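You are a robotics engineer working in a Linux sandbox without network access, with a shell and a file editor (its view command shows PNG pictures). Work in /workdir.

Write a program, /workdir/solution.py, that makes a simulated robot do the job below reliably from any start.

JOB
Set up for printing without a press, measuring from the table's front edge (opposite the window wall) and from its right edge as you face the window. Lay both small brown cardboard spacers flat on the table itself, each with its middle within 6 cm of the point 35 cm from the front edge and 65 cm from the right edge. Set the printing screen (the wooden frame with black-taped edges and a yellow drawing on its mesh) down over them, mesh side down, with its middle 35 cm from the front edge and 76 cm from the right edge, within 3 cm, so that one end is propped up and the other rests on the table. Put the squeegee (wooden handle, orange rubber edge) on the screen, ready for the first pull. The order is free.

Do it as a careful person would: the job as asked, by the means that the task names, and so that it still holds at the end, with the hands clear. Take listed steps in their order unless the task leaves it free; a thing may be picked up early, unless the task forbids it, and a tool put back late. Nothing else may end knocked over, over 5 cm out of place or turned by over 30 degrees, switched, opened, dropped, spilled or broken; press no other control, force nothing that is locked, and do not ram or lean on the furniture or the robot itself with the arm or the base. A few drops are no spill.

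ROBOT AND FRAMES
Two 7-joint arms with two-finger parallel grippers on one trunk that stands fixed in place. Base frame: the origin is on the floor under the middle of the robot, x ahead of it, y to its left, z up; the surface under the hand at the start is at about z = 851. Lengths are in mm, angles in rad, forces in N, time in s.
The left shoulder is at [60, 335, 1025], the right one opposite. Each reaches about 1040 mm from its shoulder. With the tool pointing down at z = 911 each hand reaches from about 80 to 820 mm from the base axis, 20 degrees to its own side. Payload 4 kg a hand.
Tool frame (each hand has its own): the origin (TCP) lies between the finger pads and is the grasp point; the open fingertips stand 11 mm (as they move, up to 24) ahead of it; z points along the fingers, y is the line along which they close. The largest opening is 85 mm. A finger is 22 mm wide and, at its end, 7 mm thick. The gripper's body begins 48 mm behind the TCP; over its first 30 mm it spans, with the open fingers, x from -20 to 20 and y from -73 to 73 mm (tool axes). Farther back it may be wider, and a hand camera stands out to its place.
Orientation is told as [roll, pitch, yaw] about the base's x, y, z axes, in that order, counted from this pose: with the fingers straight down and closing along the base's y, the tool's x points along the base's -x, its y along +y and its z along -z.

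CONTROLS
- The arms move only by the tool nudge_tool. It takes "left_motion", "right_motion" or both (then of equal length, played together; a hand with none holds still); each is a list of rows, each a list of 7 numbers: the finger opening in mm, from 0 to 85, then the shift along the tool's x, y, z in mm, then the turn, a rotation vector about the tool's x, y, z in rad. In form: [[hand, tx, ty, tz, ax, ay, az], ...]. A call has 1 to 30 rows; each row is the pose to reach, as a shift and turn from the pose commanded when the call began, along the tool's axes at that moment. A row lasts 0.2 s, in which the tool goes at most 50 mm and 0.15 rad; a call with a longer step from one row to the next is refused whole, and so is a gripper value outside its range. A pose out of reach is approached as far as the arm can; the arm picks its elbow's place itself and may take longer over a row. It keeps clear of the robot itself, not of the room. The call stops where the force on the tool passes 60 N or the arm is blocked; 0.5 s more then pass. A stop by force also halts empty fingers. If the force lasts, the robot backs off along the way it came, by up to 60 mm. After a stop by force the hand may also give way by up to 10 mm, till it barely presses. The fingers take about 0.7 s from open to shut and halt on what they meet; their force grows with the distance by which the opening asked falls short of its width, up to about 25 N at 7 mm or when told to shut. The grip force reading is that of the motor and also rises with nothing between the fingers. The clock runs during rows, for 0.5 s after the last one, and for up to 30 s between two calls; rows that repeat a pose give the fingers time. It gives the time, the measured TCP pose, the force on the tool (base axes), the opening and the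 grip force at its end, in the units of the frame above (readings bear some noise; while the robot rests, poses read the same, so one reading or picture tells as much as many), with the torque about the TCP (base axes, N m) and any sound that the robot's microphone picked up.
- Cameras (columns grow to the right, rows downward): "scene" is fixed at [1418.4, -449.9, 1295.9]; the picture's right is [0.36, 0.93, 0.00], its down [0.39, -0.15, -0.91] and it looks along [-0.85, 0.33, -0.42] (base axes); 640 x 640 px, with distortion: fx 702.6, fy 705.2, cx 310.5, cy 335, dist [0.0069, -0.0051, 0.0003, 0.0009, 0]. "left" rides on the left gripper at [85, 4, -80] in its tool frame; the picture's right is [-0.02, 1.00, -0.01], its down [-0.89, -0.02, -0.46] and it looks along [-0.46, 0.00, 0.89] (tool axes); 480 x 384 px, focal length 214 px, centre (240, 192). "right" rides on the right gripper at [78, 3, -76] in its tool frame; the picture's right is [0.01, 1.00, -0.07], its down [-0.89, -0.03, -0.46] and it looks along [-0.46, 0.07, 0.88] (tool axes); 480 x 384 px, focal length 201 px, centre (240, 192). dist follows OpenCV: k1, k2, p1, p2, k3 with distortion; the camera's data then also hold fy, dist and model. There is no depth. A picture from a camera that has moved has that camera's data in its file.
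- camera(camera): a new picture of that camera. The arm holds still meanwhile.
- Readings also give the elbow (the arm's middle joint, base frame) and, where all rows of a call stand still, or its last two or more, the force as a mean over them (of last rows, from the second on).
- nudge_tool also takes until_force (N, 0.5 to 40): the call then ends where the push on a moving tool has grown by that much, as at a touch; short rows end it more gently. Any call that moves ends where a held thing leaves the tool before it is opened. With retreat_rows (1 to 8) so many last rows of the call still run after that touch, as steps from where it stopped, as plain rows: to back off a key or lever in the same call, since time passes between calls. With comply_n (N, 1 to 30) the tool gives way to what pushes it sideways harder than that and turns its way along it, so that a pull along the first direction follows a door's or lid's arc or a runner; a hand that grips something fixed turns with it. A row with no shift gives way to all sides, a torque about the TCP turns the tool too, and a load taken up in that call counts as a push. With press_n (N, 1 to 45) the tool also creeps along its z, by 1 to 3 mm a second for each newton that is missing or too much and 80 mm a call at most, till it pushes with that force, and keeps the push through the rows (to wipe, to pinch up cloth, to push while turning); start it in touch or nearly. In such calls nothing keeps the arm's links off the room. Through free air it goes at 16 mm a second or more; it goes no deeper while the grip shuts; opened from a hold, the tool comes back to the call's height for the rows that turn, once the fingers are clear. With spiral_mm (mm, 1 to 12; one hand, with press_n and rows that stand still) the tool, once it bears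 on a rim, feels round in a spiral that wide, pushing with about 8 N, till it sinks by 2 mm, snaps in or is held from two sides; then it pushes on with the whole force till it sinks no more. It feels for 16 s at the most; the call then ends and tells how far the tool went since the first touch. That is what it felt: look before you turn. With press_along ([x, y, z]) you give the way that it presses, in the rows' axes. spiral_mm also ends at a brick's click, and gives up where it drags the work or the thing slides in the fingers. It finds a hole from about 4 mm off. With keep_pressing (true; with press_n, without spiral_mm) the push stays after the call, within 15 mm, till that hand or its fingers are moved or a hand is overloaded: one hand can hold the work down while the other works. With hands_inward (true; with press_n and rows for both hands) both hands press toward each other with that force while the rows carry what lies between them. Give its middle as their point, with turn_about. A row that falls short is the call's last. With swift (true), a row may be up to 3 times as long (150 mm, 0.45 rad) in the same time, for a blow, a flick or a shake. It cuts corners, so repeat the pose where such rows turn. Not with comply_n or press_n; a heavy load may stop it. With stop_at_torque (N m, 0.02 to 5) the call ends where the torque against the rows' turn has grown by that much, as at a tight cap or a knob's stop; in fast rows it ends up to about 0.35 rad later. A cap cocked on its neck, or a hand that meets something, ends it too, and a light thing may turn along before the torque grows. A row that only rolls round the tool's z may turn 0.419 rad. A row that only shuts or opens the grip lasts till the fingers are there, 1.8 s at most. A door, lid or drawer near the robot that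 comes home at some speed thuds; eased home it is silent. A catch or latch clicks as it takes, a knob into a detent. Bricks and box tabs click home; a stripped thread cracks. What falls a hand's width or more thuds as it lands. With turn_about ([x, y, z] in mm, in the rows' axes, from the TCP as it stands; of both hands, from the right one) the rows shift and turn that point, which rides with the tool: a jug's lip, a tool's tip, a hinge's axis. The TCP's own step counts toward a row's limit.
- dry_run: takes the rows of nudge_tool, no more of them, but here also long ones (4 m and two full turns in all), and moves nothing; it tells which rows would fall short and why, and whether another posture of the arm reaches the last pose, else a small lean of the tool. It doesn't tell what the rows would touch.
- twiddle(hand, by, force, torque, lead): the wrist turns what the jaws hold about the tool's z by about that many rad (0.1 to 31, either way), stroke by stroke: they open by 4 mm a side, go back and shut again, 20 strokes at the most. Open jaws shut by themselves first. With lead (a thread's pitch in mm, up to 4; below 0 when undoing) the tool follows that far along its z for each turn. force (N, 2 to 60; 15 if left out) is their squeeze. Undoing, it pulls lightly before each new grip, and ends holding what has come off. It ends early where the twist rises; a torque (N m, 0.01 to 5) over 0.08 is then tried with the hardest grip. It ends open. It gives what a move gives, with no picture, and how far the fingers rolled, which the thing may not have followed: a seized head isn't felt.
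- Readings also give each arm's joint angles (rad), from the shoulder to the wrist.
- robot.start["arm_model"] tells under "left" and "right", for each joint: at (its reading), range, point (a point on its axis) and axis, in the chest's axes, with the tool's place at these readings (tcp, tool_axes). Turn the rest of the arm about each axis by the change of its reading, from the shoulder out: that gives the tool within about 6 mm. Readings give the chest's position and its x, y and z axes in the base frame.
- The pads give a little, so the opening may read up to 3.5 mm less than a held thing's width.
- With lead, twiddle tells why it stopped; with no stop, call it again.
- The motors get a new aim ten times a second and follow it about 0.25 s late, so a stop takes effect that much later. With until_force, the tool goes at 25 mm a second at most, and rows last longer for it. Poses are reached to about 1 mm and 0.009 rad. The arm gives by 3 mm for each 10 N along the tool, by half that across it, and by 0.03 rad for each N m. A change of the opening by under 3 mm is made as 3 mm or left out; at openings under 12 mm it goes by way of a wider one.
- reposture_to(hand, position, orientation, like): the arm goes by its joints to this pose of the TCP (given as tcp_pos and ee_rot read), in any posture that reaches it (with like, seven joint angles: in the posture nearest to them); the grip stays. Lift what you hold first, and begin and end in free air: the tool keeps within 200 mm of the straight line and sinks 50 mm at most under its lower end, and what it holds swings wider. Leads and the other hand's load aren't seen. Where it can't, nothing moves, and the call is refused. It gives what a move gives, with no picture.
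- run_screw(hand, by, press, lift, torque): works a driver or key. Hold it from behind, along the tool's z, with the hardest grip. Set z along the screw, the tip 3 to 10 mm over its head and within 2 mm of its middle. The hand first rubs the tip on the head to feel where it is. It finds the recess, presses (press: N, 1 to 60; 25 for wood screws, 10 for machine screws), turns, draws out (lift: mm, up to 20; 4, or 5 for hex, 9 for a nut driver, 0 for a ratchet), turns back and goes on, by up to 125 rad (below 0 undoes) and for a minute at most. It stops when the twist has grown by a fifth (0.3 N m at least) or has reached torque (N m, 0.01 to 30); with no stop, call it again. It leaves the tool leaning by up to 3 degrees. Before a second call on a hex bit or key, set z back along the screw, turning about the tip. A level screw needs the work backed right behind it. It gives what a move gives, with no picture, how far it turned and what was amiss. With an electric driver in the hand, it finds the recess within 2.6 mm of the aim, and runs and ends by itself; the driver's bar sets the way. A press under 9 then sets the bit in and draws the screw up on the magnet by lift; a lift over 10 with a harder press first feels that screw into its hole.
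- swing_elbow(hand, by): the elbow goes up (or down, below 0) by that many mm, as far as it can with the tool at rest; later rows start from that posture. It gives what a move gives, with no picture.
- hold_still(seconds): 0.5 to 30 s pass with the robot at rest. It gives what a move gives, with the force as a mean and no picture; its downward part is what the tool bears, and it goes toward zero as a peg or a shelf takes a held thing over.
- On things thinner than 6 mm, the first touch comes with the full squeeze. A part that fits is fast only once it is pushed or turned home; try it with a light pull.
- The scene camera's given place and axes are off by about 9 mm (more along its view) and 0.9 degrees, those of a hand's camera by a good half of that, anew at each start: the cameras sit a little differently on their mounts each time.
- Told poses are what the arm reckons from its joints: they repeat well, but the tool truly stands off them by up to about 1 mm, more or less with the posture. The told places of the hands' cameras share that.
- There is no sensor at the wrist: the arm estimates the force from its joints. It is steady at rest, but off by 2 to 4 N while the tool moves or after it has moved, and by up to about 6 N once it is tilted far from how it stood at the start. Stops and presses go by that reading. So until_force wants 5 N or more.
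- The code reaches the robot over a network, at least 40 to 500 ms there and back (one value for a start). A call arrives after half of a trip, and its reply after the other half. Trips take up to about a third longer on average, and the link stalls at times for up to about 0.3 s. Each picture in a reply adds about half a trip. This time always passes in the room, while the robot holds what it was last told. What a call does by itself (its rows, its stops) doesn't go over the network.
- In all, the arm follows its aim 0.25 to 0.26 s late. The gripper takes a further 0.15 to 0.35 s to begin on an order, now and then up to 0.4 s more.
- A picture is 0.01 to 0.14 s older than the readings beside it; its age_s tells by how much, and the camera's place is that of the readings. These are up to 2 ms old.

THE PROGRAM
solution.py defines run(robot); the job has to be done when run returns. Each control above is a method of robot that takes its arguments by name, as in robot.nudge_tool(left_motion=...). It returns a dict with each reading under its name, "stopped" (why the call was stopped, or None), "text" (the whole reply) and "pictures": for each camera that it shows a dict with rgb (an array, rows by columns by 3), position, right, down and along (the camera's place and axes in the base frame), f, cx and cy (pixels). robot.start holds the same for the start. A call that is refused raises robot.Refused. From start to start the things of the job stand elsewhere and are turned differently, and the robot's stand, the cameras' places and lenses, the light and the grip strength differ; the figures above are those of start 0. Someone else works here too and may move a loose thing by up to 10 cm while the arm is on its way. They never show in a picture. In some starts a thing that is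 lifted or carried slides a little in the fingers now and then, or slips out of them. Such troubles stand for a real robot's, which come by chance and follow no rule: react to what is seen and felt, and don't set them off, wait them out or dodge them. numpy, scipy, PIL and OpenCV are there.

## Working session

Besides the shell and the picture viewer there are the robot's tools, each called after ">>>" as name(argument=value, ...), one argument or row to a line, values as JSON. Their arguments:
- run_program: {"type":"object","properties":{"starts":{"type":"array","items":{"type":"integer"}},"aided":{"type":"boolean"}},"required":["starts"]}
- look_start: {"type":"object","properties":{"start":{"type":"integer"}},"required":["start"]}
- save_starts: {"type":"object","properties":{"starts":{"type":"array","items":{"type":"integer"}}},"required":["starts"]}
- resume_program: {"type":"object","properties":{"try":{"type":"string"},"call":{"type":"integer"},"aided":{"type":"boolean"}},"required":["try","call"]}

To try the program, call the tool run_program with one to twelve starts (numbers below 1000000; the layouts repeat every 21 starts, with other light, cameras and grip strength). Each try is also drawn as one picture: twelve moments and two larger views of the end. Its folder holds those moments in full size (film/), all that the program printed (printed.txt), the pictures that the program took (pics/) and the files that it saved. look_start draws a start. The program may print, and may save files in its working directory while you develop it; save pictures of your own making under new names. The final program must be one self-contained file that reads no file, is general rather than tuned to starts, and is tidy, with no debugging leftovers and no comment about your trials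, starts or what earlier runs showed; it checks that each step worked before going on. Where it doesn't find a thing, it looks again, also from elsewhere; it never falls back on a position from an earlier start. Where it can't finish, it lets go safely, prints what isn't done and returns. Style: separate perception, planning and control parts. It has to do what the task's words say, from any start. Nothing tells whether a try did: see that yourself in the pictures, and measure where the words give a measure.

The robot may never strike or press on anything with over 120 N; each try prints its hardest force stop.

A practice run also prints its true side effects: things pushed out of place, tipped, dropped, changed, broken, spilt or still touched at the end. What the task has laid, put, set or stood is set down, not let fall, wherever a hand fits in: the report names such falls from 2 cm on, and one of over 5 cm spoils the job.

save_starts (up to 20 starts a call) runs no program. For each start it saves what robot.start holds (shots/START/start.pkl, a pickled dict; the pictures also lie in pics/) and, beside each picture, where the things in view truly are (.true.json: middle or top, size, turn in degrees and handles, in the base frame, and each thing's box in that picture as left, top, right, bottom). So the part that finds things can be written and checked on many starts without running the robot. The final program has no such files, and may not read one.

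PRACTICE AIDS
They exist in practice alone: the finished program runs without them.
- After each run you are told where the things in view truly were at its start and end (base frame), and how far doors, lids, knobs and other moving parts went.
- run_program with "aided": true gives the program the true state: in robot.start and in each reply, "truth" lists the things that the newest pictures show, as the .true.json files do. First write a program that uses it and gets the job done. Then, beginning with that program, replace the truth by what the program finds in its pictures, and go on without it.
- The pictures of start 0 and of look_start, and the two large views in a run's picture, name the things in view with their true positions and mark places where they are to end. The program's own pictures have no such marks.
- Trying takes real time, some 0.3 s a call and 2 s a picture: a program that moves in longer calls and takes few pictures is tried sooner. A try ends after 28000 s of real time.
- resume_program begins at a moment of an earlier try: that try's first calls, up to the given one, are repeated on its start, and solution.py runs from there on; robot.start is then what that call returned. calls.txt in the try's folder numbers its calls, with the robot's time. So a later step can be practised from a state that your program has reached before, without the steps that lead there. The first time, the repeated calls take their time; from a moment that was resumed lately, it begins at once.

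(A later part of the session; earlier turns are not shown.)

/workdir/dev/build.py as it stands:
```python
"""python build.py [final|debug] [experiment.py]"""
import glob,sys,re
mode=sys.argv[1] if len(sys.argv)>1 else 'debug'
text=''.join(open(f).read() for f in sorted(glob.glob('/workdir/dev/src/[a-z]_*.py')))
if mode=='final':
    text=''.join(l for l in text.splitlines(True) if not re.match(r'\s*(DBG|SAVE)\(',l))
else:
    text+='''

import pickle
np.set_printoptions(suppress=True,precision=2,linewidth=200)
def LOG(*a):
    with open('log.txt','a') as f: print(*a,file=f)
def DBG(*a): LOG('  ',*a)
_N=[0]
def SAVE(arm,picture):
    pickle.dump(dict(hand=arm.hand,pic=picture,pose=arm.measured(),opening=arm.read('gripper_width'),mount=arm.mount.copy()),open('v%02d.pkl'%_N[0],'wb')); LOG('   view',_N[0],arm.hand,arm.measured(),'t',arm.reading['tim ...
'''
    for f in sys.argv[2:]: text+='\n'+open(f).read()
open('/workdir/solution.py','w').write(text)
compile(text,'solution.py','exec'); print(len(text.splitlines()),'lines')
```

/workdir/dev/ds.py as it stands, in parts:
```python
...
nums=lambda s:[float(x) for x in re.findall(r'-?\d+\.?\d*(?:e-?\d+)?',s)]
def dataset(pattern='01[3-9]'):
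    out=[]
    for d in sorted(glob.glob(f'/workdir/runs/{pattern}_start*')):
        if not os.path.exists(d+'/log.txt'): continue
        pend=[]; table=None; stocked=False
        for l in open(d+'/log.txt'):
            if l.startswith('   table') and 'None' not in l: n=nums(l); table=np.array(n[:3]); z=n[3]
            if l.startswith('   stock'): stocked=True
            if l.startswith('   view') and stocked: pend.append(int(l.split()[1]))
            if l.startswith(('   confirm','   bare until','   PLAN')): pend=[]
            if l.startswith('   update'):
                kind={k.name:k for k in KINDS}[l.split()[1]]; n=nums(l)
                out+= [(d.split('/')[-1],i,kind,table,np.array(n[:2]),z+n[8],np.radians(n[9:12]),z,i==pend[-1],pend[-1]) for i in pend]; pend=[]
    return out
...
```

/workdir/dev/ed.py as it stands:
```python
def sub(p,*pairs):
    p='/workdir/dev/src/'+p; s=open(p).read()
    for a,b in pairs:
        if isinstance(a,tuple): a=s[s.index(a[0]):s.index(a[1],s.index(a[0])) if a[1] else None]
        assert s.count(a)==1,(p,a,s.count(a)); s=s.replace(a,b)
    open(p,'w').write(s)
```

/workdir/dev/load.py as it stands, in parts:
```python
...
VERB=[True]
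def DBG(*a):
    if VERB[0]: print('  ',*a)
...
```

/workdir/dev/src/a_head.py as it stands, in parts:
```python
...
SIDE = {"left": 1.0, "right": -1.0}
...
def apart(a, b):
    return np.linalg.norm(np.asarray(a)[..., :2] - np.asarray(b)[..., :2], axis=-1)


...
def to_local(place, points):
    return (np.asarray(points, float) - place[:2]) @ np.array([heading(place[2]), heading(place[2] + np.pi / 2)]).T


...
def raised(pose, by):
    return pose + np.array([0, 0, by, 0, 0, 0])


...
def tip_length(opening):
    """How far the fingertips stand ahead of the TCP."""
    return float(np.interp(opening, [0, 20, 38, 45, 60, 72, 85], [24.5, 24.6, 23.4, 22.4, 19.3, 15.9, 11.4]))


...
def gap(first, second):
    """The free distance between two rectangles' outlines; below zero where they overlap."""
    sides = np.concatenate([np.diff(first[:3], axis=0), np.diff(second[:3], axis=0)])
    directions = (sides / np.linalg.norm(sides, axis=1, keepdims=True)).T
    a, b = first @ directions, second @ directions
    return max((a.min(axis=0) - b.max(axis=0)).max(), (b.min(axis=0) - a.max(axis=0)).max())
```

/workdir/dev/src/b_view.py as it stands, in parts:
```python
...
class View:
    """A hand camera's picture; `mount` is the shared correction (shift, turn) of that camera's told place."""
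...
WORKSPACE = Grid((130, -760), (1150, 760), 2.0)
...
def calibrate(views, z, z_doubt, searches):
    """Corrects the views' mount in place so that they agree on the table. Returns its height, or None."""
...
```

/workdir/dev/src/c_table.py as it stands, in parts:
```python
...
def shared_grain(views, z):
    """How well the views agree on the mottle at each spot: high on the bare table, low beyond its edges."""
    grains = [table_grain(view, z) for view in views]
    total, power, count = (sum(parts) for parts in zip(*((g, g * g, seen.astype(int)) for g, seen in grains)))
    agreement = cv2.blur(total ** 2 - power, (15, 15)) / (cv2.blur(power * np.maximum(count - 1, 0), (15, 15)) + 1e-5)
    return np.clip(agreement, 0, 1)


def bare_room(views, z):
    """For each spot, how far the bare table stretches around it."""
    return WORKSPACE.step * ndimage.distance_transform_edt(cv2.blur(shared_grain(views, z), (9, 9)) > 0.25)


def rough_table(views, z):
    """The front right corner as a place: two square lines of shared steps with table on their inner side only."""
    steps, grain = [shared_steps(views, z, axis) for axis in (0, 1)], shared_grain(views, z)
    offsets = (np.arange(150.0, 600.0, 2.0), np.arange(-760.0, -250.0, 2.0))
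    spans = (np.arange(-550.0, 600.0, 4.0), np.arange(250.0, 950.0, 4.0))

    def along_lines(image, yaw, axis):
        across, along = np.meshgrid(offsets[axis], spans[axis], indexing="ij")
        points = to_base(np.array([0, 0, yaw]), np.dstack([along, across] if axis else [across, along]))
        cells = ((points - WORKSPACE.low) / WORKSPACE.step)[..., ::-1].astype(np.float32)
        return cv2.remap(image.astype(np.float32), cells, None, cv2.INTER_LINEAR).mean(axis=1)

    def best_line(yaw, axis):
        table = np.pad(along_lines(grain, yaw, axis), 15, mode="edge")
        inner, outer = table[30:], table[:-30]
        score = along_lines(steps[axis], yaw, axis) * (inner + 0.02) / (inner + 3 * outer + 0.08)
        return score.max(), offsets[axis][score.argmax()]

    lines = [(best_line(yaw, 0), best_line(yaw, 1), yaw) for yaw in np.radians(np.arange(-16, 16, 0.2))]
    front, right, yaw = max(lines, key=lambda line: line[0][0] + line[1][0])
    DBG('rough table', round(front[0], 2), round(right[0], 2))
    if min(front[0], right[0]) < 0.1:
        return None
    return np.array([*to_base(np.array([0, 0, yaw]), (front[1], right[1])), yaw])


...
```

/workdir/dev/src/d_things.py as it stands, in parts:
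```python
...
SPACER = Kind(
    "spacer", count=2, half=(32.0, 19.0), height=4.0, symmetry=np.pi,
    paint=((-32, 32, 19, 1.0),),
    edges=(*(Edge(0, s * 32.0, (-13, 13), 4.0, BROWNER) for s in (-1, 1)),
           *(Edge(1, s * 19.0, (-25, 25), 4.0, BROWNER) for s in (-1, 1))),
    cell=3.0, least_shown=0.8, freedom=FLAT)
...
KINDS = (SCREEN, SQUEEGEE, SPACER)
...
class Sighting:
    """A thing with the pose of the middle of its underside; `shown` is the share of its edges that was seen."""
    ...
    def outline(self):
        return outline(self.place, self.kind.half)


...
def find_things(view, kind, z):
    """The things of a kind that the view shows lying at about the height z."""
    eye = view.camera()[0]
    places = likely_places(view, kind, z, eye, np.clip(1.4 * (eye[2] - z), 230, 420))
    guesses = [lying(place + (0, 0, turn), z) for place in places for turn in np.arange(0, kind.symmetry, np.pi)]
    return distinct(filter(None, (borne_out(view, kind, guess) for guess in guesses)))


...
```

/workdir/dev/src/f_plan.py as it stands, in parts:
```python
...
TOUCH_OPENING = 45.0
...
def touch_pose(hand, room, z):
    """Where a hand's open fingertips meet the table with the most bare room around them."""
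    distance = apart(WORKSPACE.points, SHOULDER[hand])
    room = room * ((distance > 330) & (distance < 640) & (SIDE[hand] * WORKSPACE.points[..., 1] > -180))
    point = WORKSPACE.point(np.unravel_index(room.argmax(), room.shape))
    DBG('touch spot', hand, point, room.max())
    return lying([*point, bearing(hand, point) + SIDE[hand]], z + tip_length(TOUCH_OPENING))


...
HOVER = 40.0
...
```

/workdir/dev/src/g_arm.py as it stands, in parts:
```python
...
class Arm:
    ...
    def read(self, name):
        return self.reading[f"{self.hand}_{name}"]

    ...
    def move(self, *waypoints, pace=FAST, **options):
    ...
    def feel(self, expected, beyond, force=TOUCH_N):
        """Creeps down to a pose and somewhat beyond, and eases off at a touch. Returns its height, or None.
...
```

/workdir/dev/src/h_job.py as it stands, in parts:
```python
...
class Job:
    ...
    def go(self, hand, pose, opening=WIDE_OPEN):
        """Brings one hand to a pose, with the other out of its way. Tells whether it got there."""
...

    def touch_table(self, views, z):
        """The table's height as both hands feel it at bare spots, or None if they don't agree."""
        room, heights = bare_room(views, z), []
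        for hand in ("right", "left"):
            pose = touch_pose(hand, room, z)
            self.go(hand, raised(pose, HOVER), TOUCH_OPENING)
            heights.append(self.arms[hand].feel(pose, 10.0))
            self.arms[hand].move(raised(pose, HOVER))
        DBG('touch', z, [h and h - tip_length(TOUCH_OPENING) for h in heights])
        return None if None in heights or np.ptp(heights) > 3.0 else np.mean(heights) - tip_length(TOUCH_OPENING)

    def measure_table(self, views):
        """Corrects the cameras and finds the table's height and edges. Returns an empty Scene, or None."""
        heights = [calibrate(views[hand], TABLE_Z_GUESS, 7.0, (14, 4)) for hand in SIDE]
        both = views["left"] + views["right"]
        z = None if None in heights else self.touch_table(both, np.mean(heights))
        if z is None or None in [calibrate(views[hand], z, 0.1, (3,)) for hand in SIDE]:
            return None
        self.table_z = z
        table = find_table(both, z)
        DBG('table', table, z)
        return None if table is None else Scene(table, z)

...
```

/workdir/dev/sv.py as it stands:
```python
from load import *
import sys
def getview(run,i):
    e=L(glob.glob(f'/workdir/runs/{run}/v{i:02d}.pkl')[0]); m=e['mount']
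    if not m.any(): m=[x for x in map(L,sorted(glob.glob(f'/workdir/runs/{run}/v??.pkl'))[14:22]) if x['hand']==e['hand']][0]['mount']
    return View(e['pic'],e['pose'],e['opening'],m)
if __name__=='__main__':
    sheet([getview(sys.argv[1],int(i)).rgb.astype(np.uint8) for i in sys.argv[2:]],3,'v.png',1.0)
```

View /workdir/dev/v.png

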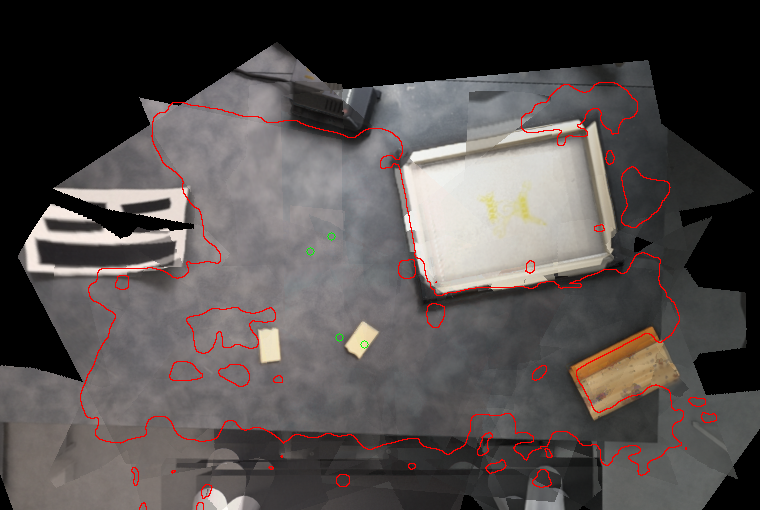

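```bash
cd /workdir/dev && python - <<'E'
from ed import sub
sub('c_table.py',(("def bare_room(views, z):","def rough_table"),""))
s=open('src/d_things.py').read()
s+='''

def bare_room(views, z):
    """For each spot, how far the bare table stretches around it. Spacers are too flat to tell by the mottle."""
    bare = cv2.blur(shared_grain(views, z), (9, 9)) > 0.25
    for spacer in distinct(s for view in views for s in find_things(view, SPACER, z)):
        bare &= apart(WORKSPACE.points, spacer.pose) > np.hypot(*SPACER.half)
    return WORKSPACE.step * ndimage.distance_transform_edt(bare)
'''
open('src/d_things.py','w').write(s)
sub('h_job.py',(("    def touch_table(self, views, z):","    def measure_table"),'''    def touch(self, hand, pose):
        """The height at which a hand's fingertips meet the table near a pose, or None."""
        self.go(hand, raised(pose, HOVER), TOUCH_OPENING)
        height = self.arms[hand].feel(pose, 10.0)
        self.arms[hand].move(raised(pose, HOVER))
        return None if height is None else height - tip_length(TOUCH_OPENING)

    def touch_table(self, views, z):
        """The table's height as both hands feel it, at a new bare spot each time. None if they never agree."""
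        room, heights = bare_room(views, z), []
        for hand in ("right", "left") * 3:
            pose = touch_pose(hand, room, z)
            room = np.minimum(room, apart(WORKSPACE.points, pose))
            heights = [*heights[-1:], self.touch(hand, pose)]
            DBG('touch', z, heights)
            if len(heights) == 2 and None not in heights and np.ptp(heights) < 2.0:
                return np.mean(heights)
        return None

'''))
E
cat > t_touch2.py <<'E'
from sv import *
from ds import nums
from multiprocessing import Pool
VERB[0]=False
cv2.setNumThreads(1)
def one(d):
    log=open(d+'/log.txt').read()
    mounts={h:np.zeros(6) for h in SIDE}; views={h:[] for h in SIDE}
    n=len([l for l in log[:log.index('calib')].splitlines() if l.startswith('   view')])
    for i in range(n):
        e=L(f'{d}/v{i:02d}.pkl'); views[e['hand']].append(View(e['pic'],e['pose'],e['opening'],mounts[e['hand']]))
    zs=[calibrate(views[h],851,7,(14,4)) for h in SIDE]; z=np.mean(zs); both=views['left']+views['right']
    t=time.process_time(); room=bare_room(both,z); t=time.process_time()-t
    st=log[log.index('   stock'):].split('\n')[0]
    things=[Sighting({k.name:k for k in KINDS}[p.split("'")[0]],np.array(nums(p)[:6])) for p in st.split("('")[1:]]
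    table=np.array(nums([l for l in log.splitlines() if l.startswith('   table')][0])[:3])
    old=[np.array(nums(l)[:2]) for l in log.splitlines() if 'touch spot' in l][:2]
    out=f'{d[14:]:14} dz {zs[0]-zs[1]:4.1f} t {t:3.0f}'
    for h,o in zip(('right','left'),old):
        p=touch_pose(h,room,z); r=room[tuple(((p[:2]-WORKSPACE.low)/2).astype(int))]; room=np.minimum(room,apart(WORKSPACE.points,p))
        g=lambda q:min(gap(outline(np.array([*q[:2],p[5]]),(11,30)),s.outline) for s in things)
        out+=f' | {h[0]} room {r:3.0f} uv {to_local(table,p[:2]).round()} gap {g(p):4.0f} (was {g(o):4.0f})'
    return out
if __name__=='__main__':
    with Pool(min(8,os.cpu_count())) as P:
        for o in P.imap(one,[d for d in sorted(glob.glob('/workdir/runs/01[3479]_*'))]): print(o,flush=True)
E
nproc; OMP_NUM_THREADS=1 timeout 570 python t_touch2.py
```

```text
2
013_start11    dz -1.9 t   9 | r room 116 uv [143. 385.] gap   74 (was   74) | l room 134 uv [347. 687.] gap   94 (was   84)
013_start12    dz  1.9 t   9 | r room 116 uv [ 94. 420.] gap  103 (was  103) | l room 170 uv [322. 719.] gap  162 (was  140)
013_start17    dz  0.8 t   9 | r room 127 uv [139. 393.] gap   84 (was   84) | l room 132 uv [317. 823.] gap  131 (was   80)
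013_start18    dz  1.8 t   9 | r room 115 uv [194. 311.] gap   76 (was   75) | l room 161 uv [297. 686.] gap  141 (was  135)
013_start3     dz -1.5 t  10 | r room 120 uv [250. 136.] gap   83 (was   83) | l room 132 uv [325. 701.] gap  118 (was  101)
013_start4     dz  0.7 t  10 | r room 131 uv [219. 147.] gap   86 (was   86) | l room 132 uv [341. 676.] gap  111 (was  107)
014_start0     dz  1.2 t  10 | r room 106 uv [209. 122.] gap   66 (was   66) | l room 181 uv [311. 724.] gap  180 (was  180)
014_start10    dz  0.2 t  10 | r room 118 uv [102. 470.] gap  104 (was   81) | l room 150 uv [392. 763.] gap  157 (was  157)
014_start13    dz -0.0 t  10 | r room 113 uv [129. 355.] gap   83 (was   76) | l room 158 uv [365. 720.] gap  156 (was  156)
014_start14    dz  0.4 t   9 | r room 153 uv [175. 465.] gap  101 (was   92) | l room 127 uv [283. 559.] gap   75 (was  107)
014_start15    dz  2.0 t   9 | r room 115 uv [232. 459.] gap   88 (was   82) | l room 150 uv [341. 729.] gap  113 (was  103)
014_start19    dz -2.3 t   9 | r room 104 uv [218. 344.] gap   58 (was   58) | l room 130 uv [295. 713.] gap  167 (was  167)
014_start20    dz -0.3 t   9 | r room 135 uv [272. 109.] gap   94 (was   94) | l room 164 uv [386. 801.] gap  155 (was  155)
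014_start5     dz -0.1 t   9 | r room 149 uv [317. 573.] gap  102 (was  120) | l room 144 uv [409. 729.] gap  233 (was  120)
014_start6     dz -0.7 t   9 | r room 112 uv [116. 103.] gap   87 (was   87) | l room 158 uv [420. 733.] gap  178 (was  178)
014_start7     dz  1.6 t   9 | r room  91 uv [100. 363.] gap   54 (was   50) | l room 158 uv [404. 677.] gap  151 (was  151)
014_start8     dz  0.7 t   8 | r room 139 uv [263. 153.] gap  102 (was  102) | l room 143 uv [383. 780.] gap  132 (was  132)
014_start9     dz  0.3 t   8 | r room 136 uv [172. 381.] gap   90 (was   94) | l room 137 uv [361. 725.] gap  123 (was   99)
017_start121   dz -0.6 t  10 | r room 126 uv [324. 552.] gap   83 (was   91) | l room 113 uv [ 93. 752.] gap   89 (was   76)
017_start122   dz  1.2 t  10 | r room 115 uv [129. 450.] gap   93 (was   73) | l room 127 uv [323. 810.] gap  123 (was  114)
017_start123   dz -0.5 t  10 | r room 120 uv [271. 273.] gap   69 (was   69) | l room 146 uv [346. 683.] gap  174 (was  174)
017_start124   dz -1.3 t  10 | r room 110 uv [221. 342.] gap   55 (was   61) | l room 150 uv [316. 695.] gap  177 (was  177)
017_start125   dz  0.4 t  10 | r room 133 uv [325. 579.] gap   84 (was   84) | l room 132 uv [388. 828.] gap  174 (was   92)
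017_start126   dz  0.4 t  10 | r room  96 uv [191. 111.] gap   77 (was   77) | l room 104 uv [315. 716.] gap  172 (was  172)
017_start127   dz  0.2 t  10 | r room 133 uv [144. 390.] gap   97 (was   91) | l room 182 uv [400. 661.] gap  144 (was  144)
017_start128   dz -2.7 t  10 | r room 143 uv [264. 162.] gap   97 (was   97) | l room 158 uv [390. 735.] gap  165 (was  165)
017_start129   dz -0.1 t  10 | r room 106 uv [218. 118.] gap  108 (was   95) | l room 148 uv [352. 659.] gap  126 (was  120)
017_start130   dz  0.4 t  10 | r room 131 uv [212. 145.] gap   93 (was   93) | l room 148 uv [346. 703.] gap  133 (was  126)
017_start131   dz -1.2 t  10 | r room 138 uv [307. 586.] gap  117 (was  116) | l room 164 uv [411. 714.] gap  219 (was  184)
017_start132   dz  1.3 t  10 | r room 109 uv [211. 121.] gap   62 (was   62) | l room 129 uv [172. 902.] gap  245 (was  245)
019_start220   dz  0.7 t  10 | r room 112 uv [108. 471.] gap  101 (was  -10) | l room 163 uv [379. 685.] gap  142 (was  142)
```

```bash
cd /workdir/dev && python build.py final && python lint.py && python build.py debug
```

```text
1327 lines
unused ['_', '__init__', 'run']
triple blanks []
trailing []
long []
words ['run', 'Runs', 'run']
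1357 lines
```

>>> run_program(
  starts=[229,230,231,232,233,234,235,236,237,241,5021,77777],
)

```text
start 229: the program ran to its end; ended at 355 s after 145 calls; force stops 0; side effects: none; picture: runs/020_start229/film.png
truly, at the start (base frame, mm): cardboard spacer middle [436.0, -93.0, 861.0], turned 141.0 degrees; work table middle [985.0, 245.0, 434.0], turned -89.0 degrees; cardboard spacer middle [450.0, 64.0, 861.0], turned -153.0 degrees; printing screen middle [814.0, -253.0, 868.0], turned -76.0 degrees; squeegee middle [525.0, -379.0, 870.0], turned 62.0 degrees
truly, at the end (base frame, mm): work table middle [985.0, 245.0, 434.0], turned -89.0 degrees; printing screen middle [671.0, 214.0, 871.0], turned -88.0 degrees; squeegee middle [668.0, 285.0, 873.0], turned 1.0 degrees; long tape strip middle [652.0, 570.0, 867.0], its own corners [[620.0, 708.0, 869.0], [638.0, 434.0, 894.0], [685.0, 435.0, 885.0], [668.0, 710.0, 873.0]], 100% lying open; release paper middle [699.0, 571.0, 868.0], its own corners [[605.0, 720.0, 872.0], [626.0, 419.0, 905.0], [793.0, 423.0, 874.0], [773.0, 724.0, 896.0]], 100% lying open; short tape strip middle [711.0, 506.0, 864.0], its own corners [[701.0, 561.0, 860.0], [698.0, 453.0, 876.0], [722.0, 452.0, 873.0], [725.0, 561.0, 861.0]], 100% lying open; short tape strip middle [704.0, 641.0, 863.0], its own corners [[685.0, 693.0, 870.0], [700.0, 585.0, 861.0], [724.0, 588.0, 860.0], [708.0, 695.0, 873.0]], 100% lying open; short tape strip middle [753.0, 507.0, 862.0], its own corners [[731.0, 559.0, 860.0], [752.0, 452.0, 871.0], [775.0, 456.0, 867.0], [755.0, 563.0, 861.0]], 100% lying open; short tape strip middle [746.0, 641.0, 865.0], its own corners [[735.0, 695.0, 876.0], [733.0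, 587.0, 860.0], [757.0, 586.0, 860.0], [758.0, 693.0, 880.0]], 100% lying open
truly, parts that move: pressure roller turns from 0 (shut) to 360 (open) degrees: 0 at the start, 0 to 0 on the way, 0 at the end
The spacer slipped out of the fingers.
The squeegee slipped out of the fingers.
Done: the screen is propped on both spacers, with the squeegee on it.

start 230: the program ran to its end; ended at 332 s after 131 calls; force stops 0; side effects: none; picture: runs/020_start230/film.png
truly, at the start (base frame, mm): cardboard spacer middle [463.0, -95.0, 844.0], turned -10.0 degrees; work table middle [964.0, 150.0, 417.0], turned -94.0 degrees; cardboard spacer middle [493.0, 113.0, 844.0], turned 175.0 degrees; printing screen middle [782.0, -308.0, 851.0], turned -81.0 degrees; squeegee middle [372.0, -316.0, 853.0], turned -58.0 degrees; short tape strip middle [716.0, 435.0, 847.0], its own corners [[710.0, 491.0, 844.0], [698.0, 384.0, 858.0], [721.0, 380.0, 855.0], [734.0, 488.0, 844.0]], 100% lying open
truly, at the end (base frame, mm): work table middle [964.0, 150.0, 417.0], turned -94.0 degrees; printing screen middle [648.0, 147.0, 854.0], turned -94.0 degrees; squeegee middle [652.0, 218.0, 857.0], turned -4.0 degrees; long tape strip middle [663.0, 504.0, 850.0], its own corners [[643.0, 644.0, 853.0], [636.0, 369.0, 876.0], [683.0, 366.0, 866.0], [691.0, 642.0, 856.0]], 100% lying open; release paper middle [709.0, 501.0, 851.0], its own corners [[630.0, 658.0, 856.0], [623.0, 355.0, 885.0], [789.0, 344.0, 854.0], [797.0, 646.0, 879.0]], 100% lying open; short tape strip middle [721.0, 570.0, 846.0], its own corners [[706.0, 623.0, 853.0], [712.0, 514.0, 844.0], [736.0, 516.0, 844.0], [730.0, 624.0, 857.0]], 100% lying open; short tape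 strip middle [716.0, 435.0, 847.0], its own corners [[710.0, 491.0, 844.0], [698.0, 384.0, 858.0], [721.0, 380.0, 855.0], [734.0, 488.0, 844.0]], 100% lying open; short tape strip middle [763.0, 566.0, 849.0], its own corners [[756.0, 621.0, 860.0], [745.0, 514.0, 843.0], [769.0, 511.0, 843.0], [779.0, 617.0, 864.0]], 100% lying open; short tape strip middle [757.0, 432.0, 845.0], its own corners [[741.0, 486.0, 844.0], [751.0, 377.0, 853.0], [774.0, 379.0, 849.0], [764.0, 488.0, 844.0]], 100% lying open
truly, parts that move: pressure roller turns from 0 (shut) to 360 (open) degrees: 0 at the start, 0 to 0 on the way, 0 at the end; tape reel turns from 0 (shut) to 360 (open) degrees: 0 at the start, 0 to 0 on the way, 0 at the end
Done: the screen is propped on both spacers, with the squeegee on it.

start 231: the program ran to its end; ended at 311 s after 119 calls; force stops 0; side effects: none; picture: runs/020_start231/film.png
truly, at the start (base frame, mm): cardboard spacer middle [455.0, -21.0, 850.0], turned 136.0 degrees; work table middle [1026.0, 175.0, 423.0], turned -97.0 degrees; cardboard spacer middle [470.0, 52.0, 850.0], turned 96.0 degrees; printing screen middle [735.0, -239.0, 857.0], turned -84.0 degrees; squeegee middle [401.0, -244.0, 859.0], turned 84.0 degrees
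truly, at the end (base frame, mm): work table middle [1026.0, 175.0, 423.0], turned -97.0 degrees; printing screen middle [711.0, 187.0, 860.0], turned -96.0 degrees; squeegee middle [718.0, 258.0, 862.0], turned -7.0 degrees; long tape strip middle [740.0, 542.0, 855.0], its own corners [[727.0, 683.0, 858.0], [708.0, 409.0, 881.0], [755.0, 403.0, 872.0], [775.0, 678.0, 862.0]], 100% lying open; release paper middle [787.0, 537.0, 857.0], its own corners [[714.0, 697.0, 861.0], [694.0, 395.0, 891.0], [860.0, 376.0, 860.0], [881.0, 678.0, 885.0]], 100% lying open
Done: the screen is propped on both spacers, with the squeegee on it.

start 232: the program ran to its end; ended at 356 s after 143 calls; force stops 0; side effects: none; picture: runs/020_start232/film.png
truly, at the start (base frame, mm): cardboard spacer middle [429.0, 101.0, 855.0], turned 115.0 degrees; work table middle [910.0, 323.0, 428.0], turned -89.0 degrees; cardboard spacer middle [428.0, 328.0, 855.0], turned -122.0 degrees; printing screen middle [757.0, -157.0, 862.0], turned -76.0 degrees; squeegee middle [459.0, -244.0, 864.0], turned -176.0 degrees; short tape strip middle [635.0, 583.0, 858.0], its own corners [[624.0, 638.0, 855.0], [622.0, 530.0, 869.0], [646.0, 529.0, 866.0], [648.0, 637.0, 855.0]], 100% lying open; long tape strip middle [575.0, 647.0, 861.0], its own corners [[543.0, 784.0, 864.0], [562.0, 510.0, 886.0], [609.0, 511.0, 877.0], [591.0, 786.0, 867.0]], 100% lying open; short tape strip middle [677.0, 584.0, 856.0], its own corners [[655.0, 636.0, 855.0], [676.0, 529.0, 864.0], [699.0, 533.0, 860.0], [679.0, 640.0, 855.0]], 100% lying open
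truly, at the end (base frame, mm): work table middle [910.0, 323.0, 428.0], turned -89.0 degrees; printing screen middle [595.0, 290.0, 865.0], turned -88.0 degrees; squeegee middle [593.0, 361.0, 868.0], turned 2.0 degrees; long tape strip middle [575.0, 647.0, 861.0], its own corners [[543.0, 784.0, 864.0], [562.0, 510.0, 886.0], [609.0, 511.0, 877.0], [591.0, 786.0, 867.0]], 100% lying open; short tape strip middle [635.0, 583.0, 858.0], its own corners [[624.0, 638.0, 855.0], [622.0, 530.0, 869.0], [646.0, 529.0, 866.0], [648.0, 637.0, 855.0]], 100% lying open; release paper middle [622.0, 648.0, 862.0], its own corners [[528.0, 796.0, 866.0], [550.0, 494.0, 896.0], [717.0, 499.0, 865.0], [696.0, 801.0, 890.0]], 100% lying open; short tape strip middle [677.0, 584.0, 856.0], its own corners [[655.0, 636.0, 855.0], [676.0, 529.0, 864.0], [699.0, 533.0, 860.0], [679.0, 640.0, 855.0]], 100% lying open; short tape strip middle [627.0, 717.0, 857.0], its own corners [[607.0, 769.0, 864.0], [624.0, 661.0, 855.0], [647.0, 665.0, 855.0], [631.0, 772.0, 868.0]], 100% lying open; short tape strip middle [669.0, 718.0, 860.0], its own corners [[657.0, 772.0, 871.0], [657.0, 664.0, 854.0], [681.0, 663.0, 854.0], [681.0, 770.0, 875.0]], 100% lying open
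truly, parts that move: pressure roller turns from 0 (shut) to 360 (open) degrees: 0 at the start, 0 to 0 on the way, 0 at the end
The squeegee slipped out of the fingers.
Done: the screen is propped on both spacers, with the squeegee on it.

start 233: the program ran to its end; ended at 310 s after 127 calls; force stops 0; side effects: none; picture: runs/020_start233/film.png
truly, at the start (base frame, mm): cardboard spacer middle [424.0, 119.0, 845.0], turned -157.0 degrees; work table middle [914.0, 360.0, 418.0], turned -85.0 degrees; cardboard spacer middle [384.0, 286.0, 845.0], turned 43.0 degrees; printing screen middle [806.0, -90.0, 852.0], turned -72.0 degrees; squeegee middle [432.0, -63.0, 854.0], turned -123.0 degrees
truly, at the end (base frame, mm): work table middle [914.0, 360.0, 418.0], turned -85.0 degrees; printing screen middle [601.0, 307.0, 855.0], turned -84.0 degrees; squeegee middle [593.0, 379.0, 857.0], turned 5.0 degrees; long tape strip middle [559.0, 661.0, 850.0], its own corners [[518.0, 796.0, 853.0], [555.0, 524.0, 876.0], [602.0, 528.0, 867.0], [565.0, 801.0, 857.0]], 100% lying open; short tape strip middle [623.0, 602.0, 848.0], its own corners [[608.0, 656.0, 844.0], [613.0, 548.0, 859.0], [637.0, 548.0, 856.0], [632.0, 657.0, 845.0]], 100% lying open; release paper middle [606.0, 665.0, 852.0], its own corners [[502.0, 807.0, 856.0], [544.0, 508.0, 886.0], [710.0, 523.0, 855.0], [669.0, 823.0, 880.0]], 100% lying open; short tape strip middle [664.0, 605.0, 845.0], its own corners [[639.0, 655.0, 845.0], [667.0, 550.0, 853.0], [690.0, 555.0, 850.0], [662.0, 661.0, 845.0]], 100% lying open; short tape strip middle [606.0, 735.0, 847.0], its own corners [[583.0, 786.0, 854.0], [606.0, 679.0, 845.0], [630.0, 684.0, 844.0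], [606.0, 790.0, 858.0]], 100% lying open; short tape strip middle [648.0, 738.0, 849.0], its own corners [[633.0, 791.0, 861.0], [639.0, 683.0, 844.0], [663.0, 685.0, 844.0], [657.0, 791.0, 864.0]], 100% lying open
truly, parts that move: pressure roller turns from 0 (shut) to 360 (open) degrees: 0 at the start, 0 to 0 on the way, 0 at the end
Done: the screen is propped on both spacers, with the squeegee on it.

start 234: the program ran to its end; ended at 358 s after 130 calls; force stops 0; side effects: none; picture: runs/020_start234/film.png
truly, at the start (base frame, mm): cardboard spacer middle [517.0, 4.0, 843.0], turned -107.0 degrees; work table middle [978.0, 313.0, 416.0], turned -84.0 degrees; cardboard spacer middle [498.0, 132.0, 843.0], turned -171.0 degrees; printing screen middle [845.0, -151.0, 850.0], turned -72.0 degrees; squeegee middle [518.0, -168.0, 852.0], turned -82.0 degrees
truly, at the end (base frame, mm): work table middle [978.0, 313.0, 416.0], turned -84.0 degrees; printing screen middle [669.0, 256.0, 853.0], turned -84.0 degrees; squeegee middle [661.0, 327.0, 855.0], turned 5.0 degrees; long tape strip middle [621.0, 610.0, 848.0], its own corners [[578.0, 745.0, 851.0], [618.0, 473.0, 874.0], [664.0, 478.0, 865.0], [625.0, 751.0, 855.0]], 100% lying open; release paper middle [667.0, 615.0, 850.0], its own corners [[562.0, 756.0, 854.0], [607.0, 457.0, 884.0], [773.0, 474.0, 853.0], [729.0, 773.0, 878.0]], 100% lying open; short tape strip middle [685.0, 552.0, 845.0], its own corners [[670.0, 606.0, 842.0], [676.0, 497.0, 857.0], [700.0, 498.0, 853.0], [694.0, 607.0, 843.0]], 100% lying open; short tape strip middle [726.0, 556.0, 843.0], its own corners [[701.0, 606.0, 842.0], [729.0, 500.0, 851.0], [752.0, 506.0, 848.0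], [724.0, 612.0, 842.0]], 100% lying open
truly, parts that move: pressure roller turns from 0 (shut) to 360 (open) degrees: 0 at the start, 0 to 0 on the way, 0 at the end
Done: the screen is propped on both spacers, with the squeegee on it.

start 235: the program ran to its end; ended at 319 s after 121 calls; force stops 0; side effects: none; picture: runs/020_start235/film.png
truly, at the start (base frame, mm): cardboard spacer middle [482.0, 35.0, 847.0], turned -143.0 degrees; work table middle [1004.0, 252.0, 420.0], turned -93.0 degrees; cardboard spacer middle [520.0, 117.0, 847.0], turned -103.0 degrees; printing screen middle [787.0, -234.0, 854.0], turned -80.0 degrees; squeegee middle [426.0, -111.0, 856.0], turned 91.0 degrees; short tape strip middle [748.0, 530.0, 850.0], its own corners [[741.0, 586.0, 847.0], [731.0, 478.0, 861.0], [755.0, 475.0, 858.0], [765.0, 584.0, 847.0]], 100% lying open
truly, at the end (base frame, mm): work table middle [1004.0, 252.0, 420.0], turned -93.0 degrees; printing screen middle [688.0, 238.0, 857.0], turned -93.0 degrees; squeegee middle [690.0, 310.0, 860.0], turned -3.0 degrees; long tape strip middle [693.0, 598.0, 853.0], its own corners [[670.0, 737.0, 856.0], [670.0, 462.0, 879.0], [717.0, 460.0, 870.0], [718.0, 736.0, 859.0]], 100% lying open; release paper middle [740.0, 596.0, 854.0], its own corners [[656.0, 750.0, 859.0], [657.0, 448.0, 888.0], [824.0, 441.0, 857.0], [824.0, 743.0, 882.0]], 100% lying open; short tape strip middle [748.0, 530.0, 850.0], its own corners [[741.0, 586.0, 847.0], [731.0, 478.0, 861.0], [755.0, 475.0, 858.0], [765.0, 584.0, 847.0]], 100% lying open; short tape strip middle [750.0, 665.0, 850.0], its own corners [[733.0, 718.0, 857.0], [742.0, 609.0, 847.0], [766.0, 611.0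, 847.0], [757.0, 719.0, 860.0]], 100% lying open
truly, parts that move: pressure roller turns from 0 (shut) to 360 (open) degrees: 0 at the start, 0 to 0 on the way, 0 at the end
Done: the screen is propped on both spacers, with the squeegee on it.

start 236: the program ran to its end; ended at 332 s after 128 calls; force stops 0; side effects: none; picture: runs/020_start236/film.png
truly, at the start (base frame, mm): cardboard spacer middle [399.0, 51.0, 855.0], turned 145.0 degrees; work table middle [931.0, 222.0, 428.0], turned -90.0 degrees; cardboard spacer middle [379.0, 198.0, 855.0], turned -97.0 degrees; printing screen middle [797.0, -269.0, 862.0], turned -77.0 degrees; squeegee middle [369.0, -279.0, 864.0], turned -123.0 degrees
truly, at the end (base frame, mm): work table middle [931.0, 222.0, 428.0], turned -90.0 degrees; printing screen middle [616.0, 196.0, 865.0], turned -90.0 degrees; squeegee middle [615.0, 266.0, 868.0], turned 0.0 degrees; long tape strip middle [604.0, 554.0, 861.0], its own corners [[575.0, 692.0, 864.0], [588.0, 417.0, 887.0], [635.0, 417.0, 877.0], [623.0, 693.0, 867.0]], 100% lying open; release paper middle [651.0, 553.0, 862.0], its own corners [[560.0, 704.0, 867.0], [575.0, 402.0, 896.0], [742.0, 403.0, 865.0], [728.0, 705.0, 890.0]], 100% lying open; short tape strip middle [658.0, 623.0, 857.0], its own corners [[639.0, 675.0, 864.0], [653.0, 567.0, 855.0], [676.0, 570.0, 855.0], [663.0, 678.0, 868.0]], 100% lying open; short tape strip middle [662.0, 489.0, 858.0], its own corners [[653.0, 544.0, 855.0], [648.0, 436.0, 869.0], [672.0, 434.0, 866.0], [677.0, 543.0, 855.0]], 100% lying open; short tape strip middle [700.0, 623.0, 860.0], its own corners [[689.0, 676.0, 871.0], [686.0, 569.0, 854.0], [710.0, 568.0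, 854.0], [713.0, 675.0, 875.0]], 100% lying open; short tape strip middle [704.0, 489.0, 856.0], its own corners [[683.0, 541.0, 855.0], [701.0, 433.0, 864.0], [725.0, 437.0, 860.0], [707.0, 545.0, 855.0]], 100% lying open
truly, parts that move: pressure roller turns from 0 (shut) to 360 (open) degrees: 0 at the start, 0 to 0 on the way, 0 at the end
Done: the screen is propped on both spacers, with the squeegee on it.

start 237: the program ran to its end; ended at 314 s after 130 calls; force stops 0; side effects: none; picture: runs/020_start237/film.png
truly, at the start (base frame, mm): cardboard spacer middle [410.0, 47.0, 858.0], turned 87.0 degrees; work table middle [910.0, 316.0, 431.0], turned -88.0 degrees; cardboard spacer middle [405.0, 132.0, 858.0], turned 104.0 degrees; printing screen middle [688.0, -150.0, 865.0], turned -75.0 degrees; squeegee middle [365.0, -176.0, 867.0], turned -128.0 degrees
truly, at the end (base frame, mm): work table middle [910.0, 316.0, 431.0], turned -88.0 degrees; printing screen middle [597.0, 278.0, 868.0], turned -87.0 degrees; squeegee middle [591.0, 349.0, 871.0], turned 2.0 degrees; long tape strip middle [570.0, 634.0, 864.0], its own corners [[535.0, 770.0, 867.0], [559.0, 497.0, 889.0], [606.0, 499.0, 880.0], [583.0, 774.0, 870.0]], 100% lying open; release paper middle [617.0, 636.0, 865.0], its own corners [[520.0, 782.0, 869.0], [548.0, 481.0, 899.0], [714.0, 489.0, 868.0], [688.0, 790.0, 893.0]], 100% lying open; short tape strip middle [631.0, 571.0, 861.0], its own corners [[619.0, 626.0, 858.0], [619.0, 518.0, 872.0], [643.0, 517.0, 869.0], [643.0, 626.0, 858.0]], 100% lying open; short tape strip middle [673.0, 573.0, 859.0], its own corners [[650.0, 624.0, 858.0], [672.0, 518.0, 867.0], [696.0, 522.0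, 863.0], [673.0, 629.0, 858.0]], 100% lying open; short tape strip middle [621.0, 705.0, 860.0], its own corners [[600.0, 757.0, 867.0], [618.0, 649.0, 858.0], [642.0, 653.0, 858.0], [624.0, 760.0, 871.0]], 100% lying open; short tape strip middle [663.0, 707.0, 863.0], its own corners [[650.0, 760.0, 874.0], [651.0, 652.0, 857.0], [675.0, 652.0, 857.0], [674.0, 759.0, 878.0]], 100% lying open
truly, parts that move: pressure roller turns from 0 (shut) to 360 (open) degrees: 0 at the start, 0 to 0 on the way, 0 at the end
Done: the screen is propped on both spacers, with the squeegee on it.

start 241: the program ran to its end; ended at 334 s after 130 calls; force stops 0; side effects: none; picture: runs/020_start241/film.png
truly, at the start (base frame, mm): cardboard spacer middle [469.0, 37.0, 861.0], turned 54.0 degrees; work table middle [951.0, 187.0, 434.0], turned -92.0 degrees; cardboard spacer middle [457.0, 220.0, 861.0], turned -85.0 degrees; printing screen middle [728.0, -258.0, 868.0], turned -79.0 degrees; squeegee middle [408.0, -481.0, 870.0], turned 117.0 degrees
truly, at the end (base frame, mm): work table middle [951.0, 187.0, 434.0], turned -92.0 degrees; printing screen middle [634.0, 173.0, 871.0], turned -92.0 degrees; squeegee middle [636.0, 244.0, 874.0], turned -2.0 degrees; long tape strip middle [636.0, 529.0, 867.0], its own corners [[611.0, 668.0, 870.0], [615.0, 393.0, 893.0], [662.0, 392.0, 883.0], [659.0, 667.0, 873.0]], 100% lying open; release paper middle [682.0, 527.0, 868.0], its own corners [[597.0, 681.0, 872.0], [602.0, 379.0, 902.0], [768.0, 374.0, 871.0], [764.0, 676.0, 896.0]], 100% lying open; short tape strip middle [691.0, 597.0, 863.0], its own corners [[674.0, 650.0, 870.0], [684.0, 541.0, 861.0], [708.0, 543.0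, 860.0], [698.0, 651.0, 874.0]], 100% lying open; short tape strip middle [691.0, 462.0, 864.0], its own corners [[684.0, 518.0, 861.0], [676.0, 410.0, 875.0], [699.0, 407.0, 872.0], [708.0, 516.0, 861.0]], 100% lying open; short tape strip middle [733.0, 595.0, 865.0], its own corners [[724.0, 649.0, 877.0], [718.0, 541.0, 860.0], [742.0, 540.0, 860.0], [748.0, 647.0, 881.0]], 100% lying open; short tape strip middle [733.0, 461.0, 862.0], its own corners [[714.0, 514.0, 861.0], [729.0, 406.0, 870.0], [752.0, 408.0, 866.0], [738.0, 517.0, 861.0]], 100% lying open
Done: the screen is propped on both spacers, with the squeegee on it.

start 5021: the program ran to its end; ended at 369 s after 128 calls; force stops 0; side effects: none; picture: runs/020_start5021/film.png
truly, at the start (base frame, mm): cardboard spacer middle [424.0, 119.0, 861.0], turned -157.0 degrees; work table middle [914.0, 360.0, 434.0], turned -85.0 degrees; cardboard spacer middle [384.0, 286.0, 861.0], turned 43.0 degrees; printing screen middle [806.0, -90.0, 868.0], turned -72.0 degrees; squeegee middle [432.0, -63.0, 870.0], turned -123.0 degrees; short tape strip middle [623.0, 602.0, 864.0], its own corners [[608.0, 656.0, 860.0], [613.0, 548.0, 875.0], [637.0, 548.0, 872.0], [632.0, 657.0, 861.0]], 100% lying open; long tape strip middle [559.0, 661.0, 867.0], its own corners [[518.0, 796.0, 869.0], [555.0, 524.0, 892.0], [602.0, 528.0, 883.0], [565.0, 801.0, 873.0]], 100% lying open
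truly, at the end (base frame, mm): work table middle [914.0, 360.0, 434.0], turned -85.0 degrees; printing screen middle [602.0, 307.0, 871.0], turned -85.0 degrees; squeegee middle [594.0, 378.0, 874.0], turned 5.0 degrees; long tape strip middle [559.0, 661.0, 867.0], its own corners [[518.0, 796.0, 869.0], [555.0, 524.0, 892.0], [602.0, 528.0, 883.0], [565.0, 801.0, 873.0]], 100% lying open; short tape strip middle [623.0, 602.0, 864.0], its own corners [[608.0, 656.0, 860.0], [613.0, 548.0, 875.0], [637.0, 548.0, 872.0], [632.0, 657.0, 861.0]], 100% lying open; release paper middle [606.0, 665.0, 868.0], its own corners [[502.0, 807.0, 872.0], [544.0, 508.0, 902.0], [710.0, 523.0, 871.0], [669.0, 823.0, 896.0]], 100% lying open; short tape strip middle [664.0, 605.0, 862.0], its own corners [[639.0, 655.0, 861.0], [667.0, 550.0, 869.0], [690.0, 555.0, 866.0], [662.0, 661.0, 861.0]], 100% lying open; short tape strip middle [606.0, 735.0, 863.0], its own corners [[583.0, 786.0, 870.0], [606.0, 679.0, 861.0], [630.0, 684.0, 860.0], [606.0, 790.0, 874.0]], 100% lying open; short tape strip middle [648.0, 738.0, 865.0], its own corners [[633.0, 791.0, 877.0], [639.0, 683.0, 860.0], [663.0, 685.0, 860.0], [657.0, 791.0, 881.0]], 100% lying open
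truly, parts that move: pressure roller turns from 0 (shut) to 360 (open) degrees: 0 at the start, 0 to 0 on the way, 0 at the end
Done: the screen is propped on both spacers, with the squeegee on it.

start 77777: the program ran to its end; ended at 322 s after 140 calls; force stops 0; side effects: none; picture: runs/020_start77777/film.png
truly, at the start (base frame, mm): cardboard spacer middle [445.0, 93.0, 854.0], turned 141.0 degrees; work table middle [963.0, 204.0, 427.0], turned -90.0 degrees; cardboard spacer middle [460.0, 227.0, 854.0], turned 135.0 degrees; printing screen middle [797.0, -272.0, 861.0], turned -77.0 degrees; squeegee middle [443.0, -329.0, 863.0], turned 132.0 degrees
truly, at the end (base frame, mm): work table middle [963.0, 204.0, 427.0], turned -90.0 degrees; printing screen middle [647.0, 178.0, 864.0], turned -90.0 degrees; squeegee middle [646.0, 249.0, 866.0], turned -1.0 degrees; long tape strip middle [637.0, 536.0, 859.0], its own corners [[608.0, 674.0, 862.0], [620.0, 400.0, 885.0], [667.0, 400.0, 876.0], [655.0, 675.0, 866.0]], 100% lying open; release paper middle [684.0, 536.0, 860.0], its own corners [[593.0, 687.0, 865.0], [607.0, 385.0, 895.0], [774.0, 385.0, 863.0], [761.0, 687.0, 889.0]], 100% lying open; short tape strip middle [690.0, 606.0, 856.0], its own corners [[672.0, 658.0, 863.0], [685.0, 550.0, 853.0], [709.0, 553.0, 853.0], [695.0, 660.0, 866.0]], 100% lying open; short tape strip middle [695.0, 471.0, 856.0], its own corners [[685.0, 526.0, 853.0], [680.0, 418.0, 867.0], [704.0, 417.0, 864.0], [709.0, 525.0, 854.0]], 100% lying open; short tape strip middle [732.0, 605.0, 858.0], its own corners [[722.0, 659.0, 869.0], [718.0, 551.0, 853.0], [742.0, 550.0, 853.0], [745.0, 657.0, 873.0]], 100% lying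 open; short tape strip middle [736.0, 471.0, 854.0], its own corners [[716.0, 523.0, 853.0], [734.0, 416.0, 862.0], [757.0, 419.0, 858.0], [739.0, 527.0, 853.0]], 100% lying open
truly, parts that move: pressure roller turns from 0 (shut) to 360 (open) degrees: 0 at the start, 0 to 0 on the way, 0 at the end
Done: the screen is propped on both spacers, with the squeegee on it.
```

```bash
cd /workdir/dev; python rep.py 020 | cut -c1-170; for d in ../runs/020_*; do echo -n "${d:8} "; grep -h "rough table\|edges" $d/log.txt | tr '\n' ' '; grep "update screen" $d/log.txt | tail -2 | sed 's/.*uv \(\[[^]]*\]\).* z \([-0-9.]*\).*/\1 z\2/' | tr '\n' ' '; echo; done
```

```text
== 020_start229 views 35 plans spL spL sqR sqR scR sqL | Done: the screen is propped on both spacers, with the squeegee on it.
    miss left [712.42 122.88 890.8 0. 0. 3.16] [-0.32 -0.58 -0.9 0.01 0. -0. ] r11 the held thing left the tool [-0.5, 1.0, -0.7] [] 
    miss right [392.36 -53.37 897.87 0.07 0. -1.55] [ 78.44 -208.23 0.63 0. -0. -0.34] r5 the held thing left the tool [-0.6, 1.2, -0.6] [] 
   moved    update squeegee uv [177.91 192.77] by [ 25.03 -77.05   0.    -0.    -0.    -0.1 ] z 0.0 [ -0.    -0.   -24.
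    reposture right [-1.269, 0.634, -1.47, 1.267, 0.646, 1.758, 1.297]
    NOTE early touch [ 0.05 0.06 5.43 -0. -0. -0. ] r14 the force on the tool change [0.9, -0.3, -2.2]
   early    set down [ 0.26  0.09  6.05 -0.   -0.   -0.  ]
== 020_start230 views 31 plans spL spL sqR scR sqL | Done: the screen is propped on both spacers, with the squeegee on it.
    reposture right [-1.171, 0.45, -1.058, 1.265, 0.391, 1.639, 1.529]
    NOTE early touch [-0.26 0.5 7.85 0. 0. 0. ] r10 the force on the tool change [-0.9, 0.7, -0.2]
   early    set down [ 0.28 -0.07  8.37  0.    0.01  0.  ]
== 020_start231 views 32 plans spL spL spL scR sqL | Done: the screen is propped on both spacers, with the squeegee on it.
   moved    update spacer uv [ 85.1  414.89] by [-45.4  -84.99   0.    -0.     0.    -0.04] z 0.0 [-0.   0.  44.1] show
== 020_start232 views 34 plans spL spL spL sqR scR sqL sqL | Done: the screen is propped on both spacers, with the squeegee on it.
    reposture left [1.866, -0.422, 2.033, 1.316, 0.375, 1.625, 1.566]
   moved    update spacer uv [188.51 606.05] by [ 9.81 50.39  0.    0.   -0.   -0.07] z 0.0 [ 0.   -0.   21.77] shown 1
    miss left [347.92 22.41 914.47 0.07 0. 1.58] [ 0.18 0.19 0.03 -0. -0. 0. ] r7 the held thing left the tool [0.0, -2.3, -1.3] [] 
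   moved    update squeegee uv [ 80.91 477.57] by [-14.22  12.81  -4.     0.    -0.    -6.29] z -0.0 [   0.     -0.   -
== 020_start233 views 31 plans spL spL sqL scR sqL | Done: the screen is propped on both spacers, with the squeegee on it.
== 020_start234 views 31 plans spL spL sqR scR sqL | Done: the screen is propped on both spacers, with the squeegee on it.
== 020_start235 views 29 plans spL spL spL scR sqL | Done: the screen is propped on both spacers, with the squeegee on it.
   moved    update spacer uv [160.76 671.88] by [-24.53  64.41  -0.     0.    -0.     0.04] z 0.0 [  0.     0.   -10.59
== 020_start236 views 31 plans spL spL sqR scR sqL | Done: the screen is propped on both spacers, with the squeegee on it.
    reposture left [-1.136, 0.424, -0.972, 1.264, 0.346, 1.628, 1.567]
== 020_start237 views 31 plans spL spL sqR scR sqL | Done: the screen is propped on both spacers, with the squeegee on it.
== 020_start241 views 32 plans spL spL sqR sqR scR sqL | Done: the screen is propped on both spacers, with the squeegee on it.
   moved    update squeegee uv [142.38  80.55] by [ 1.1  -6.08 -0.    0.   -0.   -0.  ] z -0.0 [ 0.   -0.   26.87] show
== 020_start5021 views 31 plans spL spL sqL scR sqL | Done: the screen is propped on both spacers, with the squeegee on it.
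== 020_start77777 views 37 plans spL spL sqR sqR sqR scR scR sqL | Done: the screen is propped on both spacers, with the squeegee on it.
   moved    update squeegee uv [107.21 184.57] by [-39.99 -45.55   0.    -0.     0.     0.  ] z 0.0 [-0.    0.   42.49]
   moved    update squeegee uv [ 97.01 171.85] by [-10.23 -12.7   -0.     0.    -0.    -0.  ] z 0.0 [ 0.   -0.   42.33]
020_start229    rough table 0.38 0.33    edges [(133, 114), (27, 26)] [347.8  744.26] z4.0 [348.03 743.64] z4.0 
020_start230    rough table 0.4 0.2    edges [(97, 83), (23, 23)] [349.21 740.91] z2.5 [348.46 740.96] z4.0 
020_start231    rough table 0.34 0.34    edges [(124, 114), (31, 31)] [348.23 743.2 ] z1.9 [348.12 743.14] z1.8 
020_start232    rough table 0.35 0.37    edges [(72, 72), (45, 44)] [348.12 742.13] z2.9 [348.11 742.06] z2.8 
020_start233    rough table 0.41 0.34    edges [(114, 101), (54, 50)] [347.31 742.92] z3.4 [347.22 742.5 ] z3.8 
020_start234    rough table 0.39 0.34    edges [(145, 127), (42, 38)] [349.09 741.18] z2.9 [349.83 741.71] z2.7 
020_start235    rough table 0.38 0.35    edges [(128, 116), (47, 44)] [348.19 739.77] z3.2 [348.27 740.1 ] z3.6 
020_start236    rough table 0.56 0.35    edges [(130, 122), (35, 30)] [347.41 739.01] z1.8 [347.37 739.33] z1.9 
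020_start237    rough table 0.44 0.41    edges [(103, 101), (45, 45)] [348.  740.6] z3.1 [347.93 740.28] z3.2 
020_start241    rough table 0.49 0.22    edges [(125, 101), (22, 21)] [347.34 741.76] z4.5 [347.15 741.65] z4.4 
020_start5021    rough table 0.41 0.4    edges [(97, 77), (52, 51)] [347.98 741.21] z2.0 [347.97 741.12] z2.3 
020_start77777    rough table 0.4 0.25    edges [(115, 98), (22, 19)] [347.64 740.18] z3.0 [347.47 739.65] z3.0 
```

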